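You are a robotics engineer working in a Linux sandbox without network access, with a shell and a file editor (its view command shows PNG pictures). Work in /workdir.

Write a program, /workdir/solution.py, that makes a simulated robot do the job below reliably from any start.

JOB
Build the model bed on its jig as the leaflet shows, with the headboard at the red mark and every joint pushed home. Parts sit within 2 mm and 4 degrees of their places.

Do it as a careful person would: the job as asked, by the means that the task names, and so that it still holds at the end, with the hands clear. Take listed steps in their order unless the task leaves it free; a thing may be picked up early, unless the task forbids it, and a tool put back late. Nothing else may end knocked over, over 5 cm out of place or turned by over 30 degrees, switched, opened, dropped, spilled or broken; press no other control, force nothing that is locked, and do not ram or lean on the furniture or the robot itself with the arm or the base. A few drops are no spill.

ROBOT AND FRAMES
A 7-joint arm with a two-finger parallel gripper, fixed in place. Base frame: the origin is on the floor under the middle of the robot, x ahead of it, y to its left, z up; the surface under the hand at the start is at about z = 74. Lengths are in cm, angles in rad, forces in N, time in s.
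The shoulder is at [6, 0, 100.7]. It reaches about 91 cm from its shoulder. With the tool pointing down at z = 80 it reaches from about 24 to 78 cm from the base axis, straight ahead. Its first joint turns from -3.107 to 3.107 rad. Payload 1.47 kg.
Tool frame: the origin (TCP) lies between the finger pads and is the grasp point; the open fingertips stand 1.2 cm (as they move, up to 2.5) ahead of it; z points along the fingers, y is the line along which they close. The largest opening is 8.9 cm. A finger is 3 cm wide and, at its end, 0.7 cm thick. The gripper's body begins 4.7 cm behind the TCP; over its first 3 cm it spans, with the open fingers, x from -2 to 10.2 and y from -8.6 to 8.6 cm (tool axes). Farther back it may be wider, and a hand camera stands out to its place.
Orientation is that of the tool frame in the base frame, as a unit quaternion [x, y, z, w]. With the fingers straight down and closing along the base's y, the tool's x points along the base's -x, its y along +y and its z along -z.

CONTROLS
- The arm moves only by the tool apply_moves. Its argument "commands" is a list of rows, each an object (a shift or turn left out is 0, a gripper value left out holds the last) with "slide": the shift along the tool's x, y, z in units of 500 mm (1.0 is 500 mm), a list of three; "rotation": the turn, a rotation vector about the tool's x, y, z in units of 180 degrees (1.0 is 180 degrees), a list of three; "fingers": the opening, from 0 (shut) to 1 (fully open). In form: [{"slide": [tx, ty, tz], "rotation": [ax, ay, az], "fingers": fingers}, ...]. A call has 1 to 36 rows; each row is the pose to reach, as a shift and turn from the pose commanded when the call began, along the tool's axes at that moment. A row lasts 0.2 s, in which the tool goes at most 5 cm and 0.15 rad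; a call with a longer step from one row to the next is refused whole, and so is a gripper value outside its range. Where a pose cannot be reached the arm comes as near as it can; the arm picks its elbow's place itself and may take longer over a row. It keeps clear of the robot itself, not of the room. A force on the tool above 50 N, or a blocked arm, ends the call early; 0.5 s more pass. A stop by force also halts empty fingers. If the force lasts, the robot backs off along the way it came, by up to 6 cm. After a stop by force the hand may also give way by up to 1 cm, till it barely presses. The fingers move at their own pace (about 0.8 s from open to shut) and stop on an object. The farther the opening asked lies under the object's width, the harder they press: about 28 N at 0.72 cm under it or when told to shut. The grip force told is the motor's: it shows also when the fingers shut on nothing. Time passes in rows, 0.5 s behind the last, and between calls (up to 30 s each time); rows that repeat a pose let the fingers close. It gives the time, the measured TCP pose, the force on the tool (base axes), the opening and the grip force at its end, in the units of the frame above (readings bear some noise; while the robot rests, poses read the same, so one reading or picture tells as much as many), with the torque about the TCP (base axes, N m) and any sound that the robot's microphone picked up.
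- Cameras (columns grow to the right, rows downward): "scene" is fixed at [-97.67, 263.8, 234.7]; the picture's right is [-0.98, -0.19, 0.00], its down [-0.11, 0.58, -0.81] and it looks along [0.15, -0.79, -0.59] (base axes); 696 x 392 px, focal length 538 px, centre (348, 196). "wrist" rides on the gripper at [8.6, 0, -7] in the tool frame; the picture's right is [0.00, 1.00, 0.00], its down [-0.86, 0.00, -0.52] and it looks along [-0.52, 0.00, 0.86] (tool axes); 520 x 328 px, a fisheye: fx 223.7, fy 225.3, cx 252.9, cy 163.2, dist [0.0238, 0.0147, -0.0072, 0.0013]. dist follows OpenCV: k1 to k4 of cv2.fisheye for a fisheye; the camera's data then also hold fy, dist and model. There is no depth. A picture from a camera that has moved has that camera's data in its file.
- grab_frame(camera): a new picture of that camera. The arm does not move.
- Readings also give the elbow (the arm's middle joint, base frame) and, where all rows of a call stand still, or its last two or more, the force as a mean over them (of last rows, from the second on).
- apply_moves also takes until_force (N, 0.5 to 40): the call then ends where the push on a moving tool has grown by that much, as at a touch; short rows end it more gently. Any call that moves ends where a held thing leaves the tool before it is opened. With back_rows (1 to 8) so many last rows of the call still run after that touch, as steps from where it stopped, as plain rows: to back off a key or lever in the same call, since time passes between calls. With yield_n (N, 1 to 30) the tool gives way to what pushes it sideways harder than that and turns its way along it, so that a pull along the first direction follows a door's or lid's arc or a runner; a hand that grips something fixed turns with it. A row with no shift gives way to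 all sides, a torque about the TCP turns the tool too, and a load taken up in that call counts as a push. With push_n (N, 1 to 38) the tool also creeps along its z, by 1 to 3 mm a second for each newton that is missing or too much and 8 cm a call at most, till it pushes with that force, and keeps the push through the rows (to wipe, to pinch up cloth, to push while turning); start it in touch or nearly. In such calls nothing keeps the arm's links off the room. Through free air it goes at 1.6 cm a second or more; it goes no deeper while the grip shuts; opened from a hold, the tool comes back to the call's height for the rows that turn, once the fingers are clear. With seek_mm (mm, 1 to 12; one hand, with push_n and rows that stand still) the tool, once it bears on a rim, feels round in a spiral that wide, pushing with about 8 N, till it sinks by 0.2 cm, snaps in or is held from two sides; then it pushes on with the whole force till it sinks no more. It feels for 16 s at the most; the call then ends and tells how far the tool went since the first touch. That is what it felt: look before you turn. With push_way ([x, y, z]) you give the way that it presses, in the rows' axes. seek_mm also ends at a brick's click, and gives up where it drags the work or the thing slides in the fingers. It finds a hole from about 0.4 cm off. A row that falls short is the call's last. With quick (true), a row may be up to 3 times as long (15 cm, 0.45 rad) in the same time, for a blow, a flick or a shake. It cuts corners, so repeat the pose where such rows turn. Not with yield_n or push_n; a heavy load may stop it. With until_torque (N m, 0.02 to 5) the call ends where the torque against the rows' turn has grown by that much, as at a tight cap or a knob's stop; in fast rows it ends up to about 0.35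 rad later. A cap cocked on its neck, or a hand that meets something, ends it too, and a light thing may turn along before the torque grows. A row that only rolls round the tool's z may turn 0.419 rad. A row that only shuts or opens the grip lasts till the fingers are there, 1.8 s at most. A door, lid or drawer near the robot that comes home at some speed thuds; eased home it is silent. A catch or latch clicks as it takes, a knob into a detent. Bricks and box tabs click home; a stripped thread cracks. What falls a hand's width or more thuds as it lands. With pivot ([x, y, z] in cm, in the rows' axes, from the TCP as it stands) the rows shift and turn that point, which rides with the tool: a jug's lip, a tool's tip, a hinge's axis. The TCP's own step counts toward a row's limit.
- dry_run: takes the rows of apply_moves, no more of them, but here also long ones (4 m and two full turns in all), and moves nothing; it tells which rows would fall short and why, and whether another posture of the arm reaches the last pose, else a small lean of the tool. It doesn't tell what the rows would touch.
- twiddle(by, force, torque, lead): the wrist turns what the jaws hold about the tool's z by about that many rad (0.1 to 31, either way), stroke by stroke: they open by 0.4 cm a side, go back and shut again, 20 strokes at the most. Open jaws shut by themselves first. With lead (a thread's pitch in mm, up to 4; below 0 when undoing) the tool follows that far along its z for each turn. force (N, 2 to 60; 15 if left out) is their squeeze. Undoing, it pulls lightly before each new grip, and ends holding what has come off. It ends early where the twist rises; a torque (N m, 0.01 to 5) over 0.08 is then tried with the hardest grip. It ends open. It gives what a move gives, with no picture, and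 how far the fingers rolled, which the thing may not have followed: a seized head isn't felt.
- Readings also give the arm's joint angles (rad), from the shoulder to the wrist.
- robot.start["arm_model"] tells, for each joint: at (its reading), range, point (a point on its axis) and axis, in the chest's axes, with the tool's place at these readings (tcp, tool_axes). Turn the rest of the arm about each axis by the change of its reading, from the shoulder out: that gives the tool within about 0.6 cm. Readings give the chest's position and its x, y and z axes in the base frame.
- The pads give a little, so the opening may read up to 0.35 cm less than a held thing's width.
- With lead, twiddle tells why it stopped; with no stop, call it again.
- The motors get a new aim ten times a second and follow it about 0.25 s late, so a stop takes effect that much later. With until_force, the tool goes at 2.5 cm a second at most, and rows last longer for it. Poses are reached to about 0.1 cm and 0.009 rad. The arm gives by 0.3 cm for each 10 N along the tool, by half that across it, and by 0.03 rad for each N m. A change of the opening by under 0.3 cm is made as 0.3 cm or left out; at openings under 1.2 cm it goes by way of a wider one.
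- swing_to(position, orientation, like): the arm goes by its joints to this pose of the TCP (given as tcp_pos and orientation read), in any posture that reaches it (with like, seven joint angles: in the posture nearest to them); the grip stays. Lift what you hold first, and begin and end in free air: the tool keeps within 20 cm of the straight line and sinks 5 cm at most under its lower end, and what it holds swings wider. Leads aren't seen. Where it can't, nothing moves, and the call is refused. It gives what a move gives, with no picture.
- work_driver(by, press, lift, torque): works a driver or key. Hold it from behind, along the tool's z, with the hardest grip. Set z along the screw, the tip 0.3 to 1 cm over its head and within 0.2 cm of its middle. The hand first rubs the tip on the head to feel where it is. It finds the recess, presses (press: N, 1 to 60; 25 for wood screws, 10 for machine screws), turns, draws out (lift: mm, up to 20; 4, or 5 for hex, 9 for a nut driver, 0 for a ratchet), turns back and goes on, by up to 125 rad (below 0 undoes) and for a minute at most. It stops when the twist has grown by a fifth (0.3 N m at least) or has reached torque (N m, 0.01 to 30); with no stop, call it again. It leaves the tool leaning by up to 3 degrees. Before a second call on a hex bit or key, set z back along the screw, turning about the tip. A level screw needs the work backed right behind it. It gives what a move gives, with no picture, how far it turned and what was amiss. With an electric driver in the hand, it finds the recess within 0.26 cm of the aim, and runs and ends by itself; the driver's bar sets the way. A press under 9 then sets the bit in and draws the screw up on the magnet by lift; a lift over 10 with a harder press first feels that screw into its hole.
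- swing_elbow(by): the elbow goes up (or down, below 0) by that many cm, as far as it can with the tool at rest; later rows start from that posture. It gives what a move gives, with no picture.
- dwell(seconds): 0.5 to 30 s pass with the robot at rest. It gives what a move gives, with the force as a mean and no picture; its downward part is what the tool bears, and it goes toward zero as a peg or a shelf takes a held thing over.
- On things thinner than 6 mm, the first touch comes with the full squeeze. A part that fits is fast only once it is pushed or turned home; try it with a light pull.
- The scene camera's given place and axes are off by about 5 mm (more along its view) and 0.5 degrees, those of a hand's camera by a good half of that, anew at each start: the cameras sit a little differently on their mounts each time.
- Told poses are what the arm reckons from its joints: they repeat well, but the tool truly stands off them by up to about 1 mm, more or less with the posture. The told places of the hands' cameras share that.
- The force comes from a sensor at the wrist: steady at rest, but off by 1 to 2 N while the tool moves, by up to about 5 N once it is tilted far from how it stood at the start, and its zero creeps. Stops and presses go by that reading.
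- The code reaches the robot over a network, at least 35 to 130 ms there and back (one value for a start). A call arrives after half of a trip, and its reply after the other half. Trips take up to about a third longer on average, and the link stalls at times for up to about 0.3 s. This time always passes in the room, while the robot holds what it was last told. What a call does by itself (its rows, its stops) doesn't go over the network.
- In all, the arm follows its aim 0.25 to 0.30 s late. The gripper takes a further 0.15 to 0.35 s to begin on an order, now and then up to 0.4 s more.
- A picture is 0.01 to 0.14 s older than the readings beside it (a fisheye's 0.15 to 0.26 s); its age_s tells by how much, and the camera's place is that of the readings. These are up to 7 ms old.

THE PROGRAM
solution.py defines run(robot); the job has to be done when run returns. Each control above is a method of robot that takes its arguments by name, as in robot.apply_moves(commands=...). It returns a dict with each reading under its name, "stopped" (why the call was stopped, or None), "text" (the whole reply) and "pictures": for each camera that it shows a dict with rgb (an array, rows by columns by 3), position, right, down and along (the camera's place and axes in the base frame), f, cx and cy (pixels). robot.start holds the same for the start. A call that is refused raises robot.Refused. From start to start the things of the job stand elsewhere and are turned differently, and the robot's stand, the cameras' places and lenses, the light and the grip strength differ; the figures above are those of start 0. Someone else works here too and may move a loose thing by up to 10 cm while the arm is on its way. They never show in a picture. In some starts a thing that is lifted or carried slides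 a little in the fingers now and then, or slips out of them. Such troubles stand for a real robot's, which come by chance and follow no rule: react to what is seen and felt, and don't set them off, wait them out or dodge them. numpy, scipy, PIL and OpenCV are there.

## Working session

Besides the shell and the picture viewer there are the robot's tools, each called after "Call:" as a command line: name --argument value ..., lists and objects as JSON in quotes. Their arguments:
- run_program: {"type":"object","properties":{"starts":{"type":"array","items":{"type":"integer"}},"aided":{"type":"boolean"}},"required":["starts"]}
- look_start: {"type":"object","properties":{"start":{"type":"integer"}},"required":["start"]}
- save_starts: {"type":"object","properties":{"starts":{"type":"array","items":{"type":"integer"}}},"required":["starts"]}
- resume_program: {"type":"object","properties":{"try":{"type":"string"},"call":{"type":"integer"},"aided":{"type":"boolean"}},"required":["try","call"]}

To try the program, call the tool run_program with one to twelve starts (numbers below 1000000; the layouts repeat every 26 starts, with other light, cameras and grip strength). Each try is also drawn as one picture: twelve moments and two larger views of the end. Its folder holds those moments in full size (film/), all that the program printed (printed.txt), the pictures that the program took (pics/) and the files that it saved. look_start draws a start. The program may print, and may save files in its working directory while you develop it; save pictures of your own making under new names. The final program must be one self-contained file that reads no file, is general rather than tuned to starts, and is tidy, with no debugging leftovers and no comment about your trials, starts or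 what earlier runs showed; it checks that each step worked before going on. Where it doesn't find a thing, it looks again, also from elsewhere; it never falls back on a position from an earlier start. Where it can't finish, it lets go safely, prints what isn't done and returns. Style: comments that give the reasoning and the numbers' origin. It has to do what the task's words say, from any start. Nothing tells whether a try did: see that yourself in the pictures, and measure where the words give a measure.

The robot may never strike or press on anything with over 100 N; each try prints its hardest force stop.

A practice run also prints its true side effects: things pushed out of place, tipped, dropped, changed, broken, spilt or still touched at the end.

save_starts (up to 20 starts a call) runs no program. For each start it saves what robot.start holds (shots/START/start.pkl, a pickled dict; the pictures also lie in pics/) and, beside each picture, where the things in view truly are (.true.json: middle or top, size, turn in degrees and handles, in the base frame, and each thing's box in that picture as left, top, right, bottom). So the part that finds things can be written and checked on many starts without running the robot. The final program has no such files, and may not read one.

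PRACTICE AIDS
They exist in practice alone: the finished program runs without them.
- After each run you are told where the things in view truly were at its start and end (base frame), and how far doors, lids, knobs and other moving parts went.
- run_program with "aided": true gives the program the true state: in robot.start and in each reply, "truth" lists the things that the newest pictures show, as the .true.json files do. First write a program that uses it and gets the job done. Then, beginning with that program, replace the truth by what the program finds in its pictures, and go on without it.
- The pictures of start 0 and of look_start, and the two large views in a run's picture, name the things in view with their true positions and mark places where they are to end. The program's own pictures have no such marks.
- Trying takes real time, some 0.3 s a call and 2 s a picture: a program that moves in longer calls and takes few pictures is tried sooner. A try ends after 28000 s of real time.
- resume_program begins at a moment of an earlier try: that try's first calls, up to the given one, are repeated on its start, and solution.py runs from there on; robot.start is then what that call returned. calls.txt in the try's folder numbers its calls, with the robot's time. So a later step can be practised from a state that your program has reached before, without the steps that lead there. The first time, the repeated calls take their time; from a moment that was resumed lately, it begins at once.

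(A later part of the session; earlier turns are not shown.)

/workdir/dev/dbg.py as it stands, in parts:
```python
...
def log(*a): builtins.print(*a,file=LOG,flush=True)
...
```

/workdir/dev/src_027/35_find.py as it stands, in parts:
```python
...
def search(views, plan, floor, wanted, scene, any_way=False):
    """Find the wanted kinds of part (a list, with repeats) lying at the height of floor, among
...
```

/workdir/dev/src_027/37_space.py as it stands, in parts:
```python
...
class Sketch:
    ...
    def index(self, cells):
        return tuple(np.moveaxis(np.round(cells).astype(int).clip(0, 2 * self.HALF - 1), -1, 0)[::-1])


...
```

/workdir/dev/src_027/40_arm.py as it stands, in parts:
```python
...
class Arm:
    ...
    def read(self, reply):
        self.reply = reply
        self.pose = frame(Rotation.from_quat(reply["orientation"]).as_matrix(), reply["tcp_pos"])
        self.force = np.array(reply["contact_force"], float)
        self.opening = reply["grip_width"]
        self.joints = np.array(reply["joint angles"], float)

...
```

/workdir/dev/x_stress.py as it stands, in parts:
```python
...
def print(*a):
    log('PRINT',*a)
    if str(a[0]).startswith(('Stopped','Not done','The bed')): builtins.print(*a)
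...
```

```bash
cd /workdir; python3 - <<'E'
import glob,re
for f in sorted(glob.glob('runs/02[0-7]*/log.txt')):
    if '025_start0' in f: continue
    L=open(f).read().split('\n'); pick=''
    for i,l in enumerate(L):
        if l.startswith(' pick'): pick=' '.join(l.split()[1:3])+' '+re.search(r'tilt \S+',l)[0]; pi=i
        m=re.search(r'free (\[.*\]) gain (\S+) (\w+)',l)
        if m and (m[3]=='False' or 'SLID' in L[i+1]):
            h=next(x for x in L[i:i+5] if 'hand' in x); v=next(x for x in L[i:i+5] if '[v' in x).split()[0][1:]
            nxt=next((x for x in L[i:i+14] if 'lower' in x or 'TROUBLE' in x),'')
            print(f[5:-8],v,pick,'at pick' if i==pi+1 else '',re.sub(r'(\.\d\d)\d',r'\1',re.sub(' +',' ',m[1])),m[2],m[3][0],h[h.index('ev'):],'|',re.sub(r'(\.\d\d)\d',r'\1',re.sub(' +',' ',nxt)).replace('stopped in row','')[:34])
E
```

```text
020_start13 v35 beam cost tilt 0.15  [ 0.06 0.33 -0.00] 9.0 T ev 43/54 4/4 |  lower  11: [-0.13 0.00 0.37 -0. 0
020_start14 v69 post cost tilt 0.75 at pick [ 0.17 -0.20 -0.05] 3.1 T ev 89/148 11/15 |  TROUBLE the part has slid in the 
020_start14 v70 post cost tilt 0.75  [-0.14 0.18 0.03] 5.3 T ev 102/148 11/15 |  TROUBLE the part has slid in the 
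020_start6 v59 slat cost tilt 0.75 at pick [ 0.04 0.39 -0.00] 7.0 T ev 63/66 5/5 |  lower  5: [ 0.00 -0.03 -0.26 0.00
020_start9 v38 slat cost tilt 0.00 at pick [1.81 0.03 0. ] 9.6 F ev 47/60 0/5 |  TROUBLE the grip missed
021_start15 v76 post cost tilt 0.75  [0.07 0.40 0.04] 20.0 T ev 117/149 12/17 |  TROUBLE the part has slid in the 
021_start15 v97 dark plank tilt 0.75  [ 0.05 0.01 -0.07] 24.7 T ev 110/131 7/11 |  TROUBLE the part has slid in the 
021_start15 v118 dark plank tilt 0.75  [ 0.15 -0.09 -0.06] 27.1 F ev 109/129 10/11 |  TROUBLE the part has slid in the 
021_start18 v15 leg cost tilt 0.00  [-0.03 0.25 -0.00] 25.6 F ev 73/114 27/30 |  lower  7: [ 0.08 0.01 -0.04 -0.00
021_start18 v19 side rail tilt 0.00  [-0.00 0.34 0.00] 23.7 F ev 63/76 17/19 |  lower  15: [ 0.03 -0.09 0.06 0.00
021_start3 v54 slat cost tilt 0.60 at pick [ 0.17 1.21 -0.14] 8.2 F ev 14/36 10/15 |  TROUBLE the grip missed
021_start3 v61 slat cost tilt 0.60 at pick [ 0.33 1.22 -0.14] 4.9 F ev 14/42 9/15 |  TROUBLE the grip missed
021_start3 v68 slat cost tilt 0.60 at pick [-0.21 0.00 -0.07] 8.8 F ev 5/19 11/14 |  TROUBLE the grip missed
021_start3 v75 slat cost tilt 0.60 at pick [0.43 1.25 0.36] 5.2 F ev 10/20 5/11 |  TROUBLE the grip missed
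022_start1 v20 leg cost tilt 0.00  [ 0.07 0.29 -0.00] 23.2 F ev 74/112 30/32 |  lower  5: [-0.02 0.04 0.62 0.00 -
022_start15 v47 slat cost tilt 0.00  [ 0.00 0.54 -0.00] 21.8 F ev 40/46 10/10 |  lower  7: [ 0.03 -0.02 -0.05 -0.0
022_start18 v103 post cost tilt 0.75  [-0.04 0.5 0.05] 22.5 T ev 113/159 11/15 |  TROUBLE the part has slid in the 
025_start2 v156 cherry plank tilt 0.97 at pick [0.01 0.12 0.00] 18.6 F ev 29/36 13/17 |  lower  4: [ 0.02 0.04 0.03 0.00 0
025_start6 v21 leg cost tilt 0.90 at pick [ 0.09 -0.08 -0.14] 8.2 F ev 47/85 22/42 |  lower  3: [ 0.12 -0.04 0.44 0.00 
026_start1 v21 leg cost tilt 0.00  [-0.01 0.22 0.06] 12.4 T ev 73/112 18/32 |  lower  7: [ 0.02 0.02 0.21 0.00 0
026_start1 v30 leg cost tilt 0.00  [-0.04 1.98 0.03] 47.9 F ev 78/123 27/35 |  lower  8: [ 0.02 0.06 -0.01 -0.00
026_start15 v61 side rail tilt 0.75  [ 0.08 0.11 -0.02] 38.9 F ev 117/128 36/41 |  lower  4: [-0.07 0.00 0.09 0.00 -
026_start18 v28 leg cost tilt 0.00  [ 0.02 0.24 -0.00] 18.6 F ev 72/112 26/30 |  lower  5: [-0.00 0.08 0.56 0.00 0
026_start18 v32 leg cost tilt 0.00  [-0.10 1.35 -0.37] 22.7 F ev 60/108 7/18 | 
026_start18 v138 post cost tilt 0.75  [-0.24 0.43 0.01] 18.1 T ev 102/152 13/15 |  TROUBLE the part has slid in the 
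026_start5 v14 leg cost tilt 0.60  [-0.07 0.18 -0.03] 35.8 F ev 80/116 35/40 |  TROUBLE the part has slid in the 
026_start5 v18 leg cost tilt 0.15  [-0.88 2.46 -0.15] 42.6 F ev 78/117 18/42 |  lower  8: [ 0.08 -0.05 0.14 0.00 
026_start5 v166 cherry plank tilt 1.01 at pick [ 0.30 -0.20 -0.28] 9.3 F ev 29/47 7/9 |  TROUBLE the part has slid in the 
026_start5 v167 cherry plank tilt 1.01  [-0.39 0.51 0.11] 11.0 F ev 31/49 13/18 |  TROUBLE the part has slid in the 
026_start5 v171 cherry plank tilt 0.00  [ 0.03 1.21 -0.00] 60.7 F ev 88/95 8/8 |  lower  17: [ 0.01 0.04 0.08 0.00 
027_start1 v37 leg cost tilt 0.90 at pick [ 0.33 -0.28 -0.13] 11.3 F ev 44/85 30/40 |  TROUBLE the part has slid in the 
027_start1 v38 leg cost tilt 0.90  [-0.57 0.82 0.46] 11.0 F ev 41/77 26/36 |  TROUBLE the part has slid in the 
027_start1 v39 leg cost tilt 0.90  [-0.12 0.18 0.00] 4.6 F ev 42/77 21/36 |  lower  5: [-0.07 -0.11 -0.02 -0.0
027_start1 v72 side rail tilt 0.75  [ 0.11 0.57 -0.05] 73.5 F ev 112/132 33/42 |  TROUBLE the part has slid in the 
027_start11 v52 head rail tilt 0.19  [ 0.06 -0.41 -0.06] 8.0 T ev 45/62 10/14 |  lower  4: [-0.08 -0.01 0.95 -0.00
027_start11 v53 head rail tilt 0.19  [ 0.06 -0.26 -0.10] 17.7 F ev 50/63 12/21 |  lower  6: [-0.02 -0.06 0.7 -0.00 
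027_start11 v54 head rail tilt 0.19  [ 0.00 -0.16 -0.08] 16.8 T ev 50/66 17/20 |  lower  5: [ 0.05 -0.06 0.79 0.00 
027_start11 v69 head rail tilt 0.07  [-0.01 -0.22 -0.03] 7.3 T ev 47/55 15/18 |  lower  5: [-0.14 0.01 1.73 -0.00 
027_start11 v70 head rail tilt 0.07  [ 0.14 0.06 -0.1 ] 24.9 F ev 50/59 13/18 |  lower  6: [-0.02 -0.03 1.15 -0.00
027_start11 v71 head rail tilt 0.07  [ 0.18 -0.49 -0.17 ] 23.3 F ev 51/61 11/21 |  lower  4: [-0.19 -0.02 1.59 -0.00
027_start13 v51 beam cost tilt 0.82 at pick [-0.01 -0.73 -0.11] 4.3 F ev 40/60 2/4 |  TROUBLE the part has slid in the 
027_start13 v52 beam cost tilt 0.82  [0.71 1.29 0.03 ] 12.1 F ev 68/70 4/4 |  TROUBLE the part has slid in the 
027_start17 v21 leg cost tilt 0.90 at pick [ 0.07 0.19 -0.15] 6.9 F ev 46/86 25/44 |  TROUBLE the part has slid in the 
027_start17 v22 leg cost tilt 0.90  [-0.22 -0.27 0.23] 7.9 F ev 49/84 19/20 |  TROUBLE the part has slid in the 
027_start17 v25 leg cost tilt 0.75 at pick [ 0.20 -0.11 -0.18] 9.7 F ev 44/95 23/40 |  TROUBLE a part slipped out of the
027_start17 v32 leg cost tilt 0.75 at pick [ 0.49 -0.11 -0.18] 13.4 F ev 51/95 22/41 |  TROUBLE the grip missed
027_start17 v39 leg cost tilt 0.75 at pick [ 0.57 -0.37 -0.14] 12.1 F ev 49/94 15/24 |  lower  4: [ 0.00 0.03 0.02 0.00 -
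027_start17 v59 leg cost tilt 0.00  [ 0.03 2.41 -0.01] 54.9 F ev 85/128 25/34 |  lower  8: [-0.02 -0.00 -0.01 0.00
027_start17 v208 cherry plank tilt 0.54 at pick [-0.02 -0.03 0.61] 10.6 F ev 32/81 33/67 |  TROUBLE the grip missed
```

```bash
cd /workdir; ls; ls dev dev/src; wc -l dev/src/*.py; cat dev/mk.sh
```

```text
dev
pics
runs
shots
solution.py
start0
dev:
a.png
b.png
cam.py
ck.py
common.py
dbg.py
dims.pkl
dims.py
ev.sh
fit0.py
found0.pkl
found1.pkl
found2.pkl
found3.pkl
found4.pkl
found5.pkl
found6.pkl
found7.pkl
found8.pkl
found9.pkl
kin.py
lay.png
layouts.py
lib0.py
mk.sh
mkres.py
o1.txt
o2.txt
post.py
room0.npz
room1.npz
room2.npz
room3.npz
room4.npz
room5.npz
room6.npz
room7.npz
room8.npz
room9.npz
sn.py
sol_020.py
src
src_012
src_021
src_022
src_023
src_026
src_027
state.py
sv.py
t.py
t.tmp.py
t2.py
t3.py
t4.py
t5.py
t6.py
t_em.py
t_fa.py
t_fetch.py
t_j6.py
t_lay.py
t_meas.py
t_near.py
t_rec.py
t_res.py
t_see.py
t_sim.py
t_sp.py
t_sv.py
t_sv2.py
vw.py
x_drag.py
x_feel.py
x_j.py
x_r.py
x_run.py
x_stress.py
x_survey.py
zoom.py

dev/src:
10_geom.py
20_parts.py
30_vision.py
35_find.py
37_space.py
40_arm.py
45_room.py
50_plan.py
60_build.py
70_run.py
    69 dev/src/10_geom.py
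   190 dev/src/20_parts.py
   203 dev/src/30_vision.py
   228 dev/src/35_find.py
   123 dev/src/37_space.py
   171 dev/src/40_arm.py
    86 dev/src/45_room.py
   275 dev/src/50_plan.py
   584 dev/src/60_build.py
    11 dev/src/70_run.py
  1940 total
#!/bin/bash
cd /workdir; cat dev/src/*.py "$@" > solution.py; python3 -m py_compile solution.py; rm -rf __pycache__
```

```bash
cd /workdir; cat dev/src/10_geom.py dev/src/20_parts.py
```

```text
import collections
import functools
import itertools

import cv2
import numpy as np
from numpy.linalg import inv as inverse
from scipy.spatial.transform import Rotation


# ----------------------------------------------------------------------------------------------
# Rigid transforms: 4 x 4 matrices, lengths in cm, angles in rad
# ----------------------------------------------------------------------------------------------

def frame(axes=np.eye(3), origin=(0, 0, 0)):
    pose = np.eye(4)
    pose[:3, :3], pose[:3, 3] = axes, origin
    return pose


def shift(x=0.0, y=0.0, z=0.0):
    return frame(origin=(x, y, z))


def turn(x=0.0, y=0.0, z=0.0):
    return frame(Rotation.from_rotvec((x, y, z)).as_matrix())


def carry(pose, points):
    return np.asarray(points, float) @ pose[:3, :3].T + pose[:3, 3]


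def twist(pose):
    """Shift and rotation vector of a transform, as six numbers."""
    return np.r_[pose[:3, 3], Rotation.from_matrix(pose[:3, :3]).as_rotvec()]


def untwist(six):
    return shift(*six[:3]) @ turn(*six[3:])


def unit(vectors):
    vectors = np.asarray(vectors, float)
    return vectors / (np.linalg.norm(vectors, axis=-1, keepdims=True) + 1e-12)


def wrap(angle):
    return (angle + np.pi) % (2 * np.pi) - np.pi


def corners(low, high):
    return np.array(list(itertools.product(*zip(low, high))), float)


def lattice(low, high, spacing):
    """Points on the faces of a box."""
    ticks = [np.linspace(a, b, int(np.ceil((b - a) / spacing)) + 1) for a, b in zip(low, high)]
    points = np.stack(np.meshgrid(*ticks), -1).reshape(-1, 3)
    return points[(np.isclose(points, low) | np.isclose(points, high)).any(1)]


QUARTER_TURNS = sorted(np.round(Rotation.create_group("O").as_matrix()) + 0.0, key=lambda axes: -np.trace(axes))


def tool_pose(position, yaw, lean=0.0):
    """The tool with its camera side towards yaw; lean swings the fingertips that way too."""
    return shift(*position) @ turn(z=yaw) @ turn(y=-lean) @ turn(x=np.pi)


# ----------------------------------------------------------------------------------------------
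# The kit. Sizes are measured on the parts. A part's frame has its origin in the middle of its
# underside as it sits in the bed, x along it and z up; one-sided pockets open towards +y.
# ----------------------------------------------------------------------------------------------

class Shape:
    """A block with rectangular cuts: its solid cells, and points along its edges."""

    SPACING = 0.3

    def __init__(self, wood, size, cuts=()):
        self.wood, self.size = wood, np.array(size, float)
        self.low, self.high = self.size * (-0.5, -0.5, 0), self.size * (0.5, 0.5, 1)
        self.centre = (self.low + self.high) / 2
        cuts = [np.clip(np.array(cut, float).T, self.low, self.high) for cut in cuts]
        planes = [np.unique(np.round([self.low[a], self.high[a], *(v for c in cuts for v in c[:, a])], 4))
                  for a in range(3)]
        middles = np.stack(np.meshgrid(*[(p[1:] + p[:-1]) / 2 for p in planes], indexing="ij"), -1)
        solid = np.ones(middles.shape[:3], bool)
        for low, high in cuts:
            solid &= ~((middles > low) & (middles < high)).all(-1)
        self.cells = self._cells(planes, solid)
        self.points, self.tangents = self._edges(planes, solid)
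        # The quarter turns, sorted by how the part then looks; the first lot leaves it as it is.
        looks = {}
        for axes in QUARTER_TURNS:
            look = np.round((self.points - self.centre) @ axes.T, 3)
            looks.setdefault(frozenset(map(tuple, look)), []).append(frame(axes) @ shift(*-self.centre))
        self.attitudes = [same[0] for same in looks.values()]
        self.symmetries = [shift(*self.centre) @ pose for pose in next(iter(looks.values()))]

    def solid(self, points):
        points = points[..., None, :]
        return ((points > self.cells[:, 0]) & (points < self.cells[:, 1])).all(-1).any(-1)

    def core(self):
        """Points all through the wood, none nearer than 0.25 cm to its surface."""
        ticks = [np.linspace(a + 0.26, b - 0.26, int((b - a) / 0.4)) for a, b in zip(self.low, self.high)]
        points = np.stack(np.meshgrid(*ticks), -1).reshape(-1, 3)
        return points[self.solid(points[:, None] + corners((-0.25,) * 3, (0.25,) * 3)).all(1)]

    def pieces(self):
        """The corners of the block's pieces, cut every 3 cm or less."""
        ticks = [np.linspace(a, b, int(np.ceil((b - a) / 3)) + 1) for a, b in zip(self.low, self.high)]
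        return np.array([corners(*zip(*spans)) for spans in itertools.product(*map(itertools.pairwise, ticks))])

    def extent(self, pose):
        return np.abs(pose[:3, :3]) @ self.size

    @staticmethod
    def _cells(planes, solid):
        """The solid as few boxes, each grown along x, y and z in turn."""
        left, cells = solid.copy(), []
        while left.any():
            low = np.argwhere(left)[0]
            high = low + 1
            for axis in range(3):
                while high[axis] < solid.shape[axis]:
                    wider = high + np.eye(3, dtype=int)[axis]
                    if not solid[tuple(map(slice, low, wider))].all():
                        break
                    high = wider
            left[tuple(map(slice, low, high))] = False
            cells.append([[planes[a][index[a]] for a in range(3)] for index in (low, high)])
        return np.array(cells)

    def _edges(self, planes, solid):
        """A grid line is an edge where one or three of the four cells round it are solid."""
        points, tangents = [], []
        for a in range(3):
            b, c = (a + 1) % 3, (a + 2) % 3
            grid = np.pad(solid, 1).transpose(a, b, c).astype(int)
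            around = grid[:, :-1, :-1] + grid[:, 1:, :-1] + grid[:, :-1, 1:] + grid[:, 1:, 1:]
            for i, j, k in np.argwhere(around % 2):
                start, end = planes[a][i - 1], planes[a][i]
                count = max(1, round((end - start) / self.SPACING))
                for share in (np.arange(count) + 0.5) / count:
                    points.append(np.roll([start + share * (end - start), planes[b][j], planes[c][k]], a))
                    tangents.append(np.eye(3)[a])
        return np.array(points), np.array(tangents)


def about(middle, width):
    return middle - width / 2, middle + width / 2


THROUGH = (-99, 99)
SLOT = 1.29                 # every slot for a 1.2 cm rail: under half a millimetre of play a side
LEG_X, LEG_Y = 11.5, 8.5    # the legs, from the middle of the jig; x points to the red mark
MARK_X = 13.7
POST_Y = 5.5
SLAT_PITCH = 3.8
POCKET_FLOOR = 1.0          # above the bench

LAPS = [(about(x, SLOT), THROUGH, (-1, 1.3)) for x in (-LEG_Y, LEG_Y)]
BEAM_POCKET = [(about(0, SLOT), (-0.11, 1), (0.6, 9))]
WAISTS = [(about(x, 2.1), y, THROUGH) for x in (-POST_Y, POST_Y) for y in ((-1, -0.4), (0.4, 1))]
SHAPES = {
    "jig": Shape("pale", (29.6, 22.6, 1.8),
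                 [(about(x, 3.3), about(y, 3.3), (POCKET_FLOOR, 9))
                  for x in (-LEG_X, LEG_X) for y in (-LEG_Y, LEG_Y)]),
    "leg": Shape("cherry", (3.2, 3.2, 5.6),
                 [(about(0, SLOT), THROUGH, (3, 9)), (THROUGH, about(0, SLOT), (3, 9))]),
    "side rail": Shape("cherry", (28.2, 1.2, 2.6),
                       [(about(x, SLOT), THROUGH, (1.3, 9)) for x in (-LEG_X, LEG_X)]
                       + [(about(k * SLAT_PITCH, 1.7), (-0.11, 1), (2, 9)) for k in range(-2, 3)]),
    "foot rail": Shape("cherry", (22.2, 1.2, 2.6), LAPS + BEAM_POCKET),
    "head rail": Shape("cherry", (22.2, 1.2, 2.6), LAPS + BEAM_POCKET
                       + [(about(x, 2.1), THROUGH, (2, 9)) for x in (-POST_Y, POST_Y)]),
    "beam": Shape("pale", (23.1, 1.2, 1.4)),
    "slat": Shape("pale", (17.1, 1.6, 1.0)),
    "post": Shape("cherry", (2.0, 2.4, 11.2),
                  [(THROUGH, about(0, SLOT), (-1, 1.8)), (THROUGH, about(0, 0.88), (3.4, 99))]),
    "cherry plank": Shape("cherry", (20.6, 1.2, 2.4), WAISTS),
    "dark plank": Shape("dark", (20.6, 1.2, 2.4), WAISTS),
    "cap": Shape("cherry", (21.6, 3.4, 1.4), [(about(x, 2.1), about(0, 2.5), (-1, 0.6)) for x in (-POST_Y, POST_Y)]),
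}


class Step:
    """A step of the leaflet: the part, its seat on the jig, and how far it slides in."""

    def __init__(self, name, kind, seat, entry):
        self.name, self.kind, self.seat, self.entry = name, kind, seat, entry


RAIL_Z = POCKET_FLOOR + 3.0
ACROSS = turn(z=np.pi / 2)

STEPS = (
    [Step(f"{side} {end} leg", "leg", shift(x, y, POCKET_FLOOR), 1.8 - POCKET_FLOOR)
     for side, y in (("right", -LEG_Y), ("left", LEG_Y)) for end, x in (("foot", -LEG_X), ("head", LEG_X))]
    + [Step("right side rail", "side rail", shift(0, -LEG_Y, RAIL_Z), 2.6),
       Step("left side rail", "side rail", shift(0, LEG_Y, RAIL_Z) @ turn(z=np.pi), 2.6),
       Step("foot rail", "foot rail", shift(-LEG_X, 0, RAIL_Z) @ inverse(ACROSS), 2.6),
       Step("head rail", "head rail", shift(LEG_X, 0, RAIL_Z) @ ACROSS, 2.6),
       Step("centre beam", "beam", shift(0, 0, RAIL_Z + 0.6), 2.0)]
    + [Step(f"slat {k + 3}", "slat", shift(k * SLAT_PITCH, 0, RAIL_Z + 2.0) @ ACROSS, 0.6) for k in range(-2, 3)]
    + [Step(f"{side} post", "post", shift(LEG_X, y, RAIL_Z + 0.2) @ ACROSS, 2.4)
       for side, y in (("right", -POST_Y), ("left", POST_Y))]
    + [Step(f"plank {k + 1}", f"{wood} plank", shift(LEG_X, 0, RAIL_Z + 3.6 + 2.4 * k) @ ACROSS, 7.8 - 2.4 * k)
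       for k, wood in enumerate(("cherry", "dark", "cherry"))]
    + [Step("cap", "cap", shift(LEG_X, 0, RAIL_Z + 10.8) @ ACROSS, 0.6)])


class Thing:
    """One piece of the kit and where it is believed to be."""

    def __init__(self, kind, pose):
        self.kind, self.shape, self.pose = kind, SHAPES[kind], pose
        self.failed_holds = []      # the tool's poses in its frame at grips that went wrong
        self.sure = False           # put there by the hand, or doubted once and seen there again

    @property
    def centre(self):
        return carry(self.pose, self.shape.centre)

    @property
    def lengthwise(self):
        return self.pose[:3, self.shape.size.argmax()]

    def corners(self):
        return carry(self.pose, corners(self.shape.low, self.shape.high))

    def distance(self, points):
        """From the points to the thing's outer block."""
        local = carry(inverse(self.pose), points)
        return np.linalg.norm(local - np.clip(local, self.shape.low, self.shape.high), axis=-1)

    def hides(self, points, eye):
        """Which of the points it hides from the eye."""
        back = inverse(self.pose)
        start = carry(back, points)
        rate = 1 / (carry(back, eye) - start + 1e-9)

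        def inside(low, high, start, rate):
            one, two = (low - start) * rate, (high - start) * rate
            return np.maximum(one, two).min(-1).clip(max=1) - np.minimum(one, two).max(-1).clip(min=0)

        # A sight line has to run through wood for a little way: a point on an edge only grazes it.
        hidden = inside(self.shape.low, self.shape.high, start, rate) > 2e-3
        cells = self.shape.cells
        if len(cells) > 1 and hidden.any():
            depth = inside(cells[:, 0], cells[:, 1], start[hidden, None], rate[hidden, None])
            hidden[hidden] = (depth > 2e-3).any(1)
        return hidden
```

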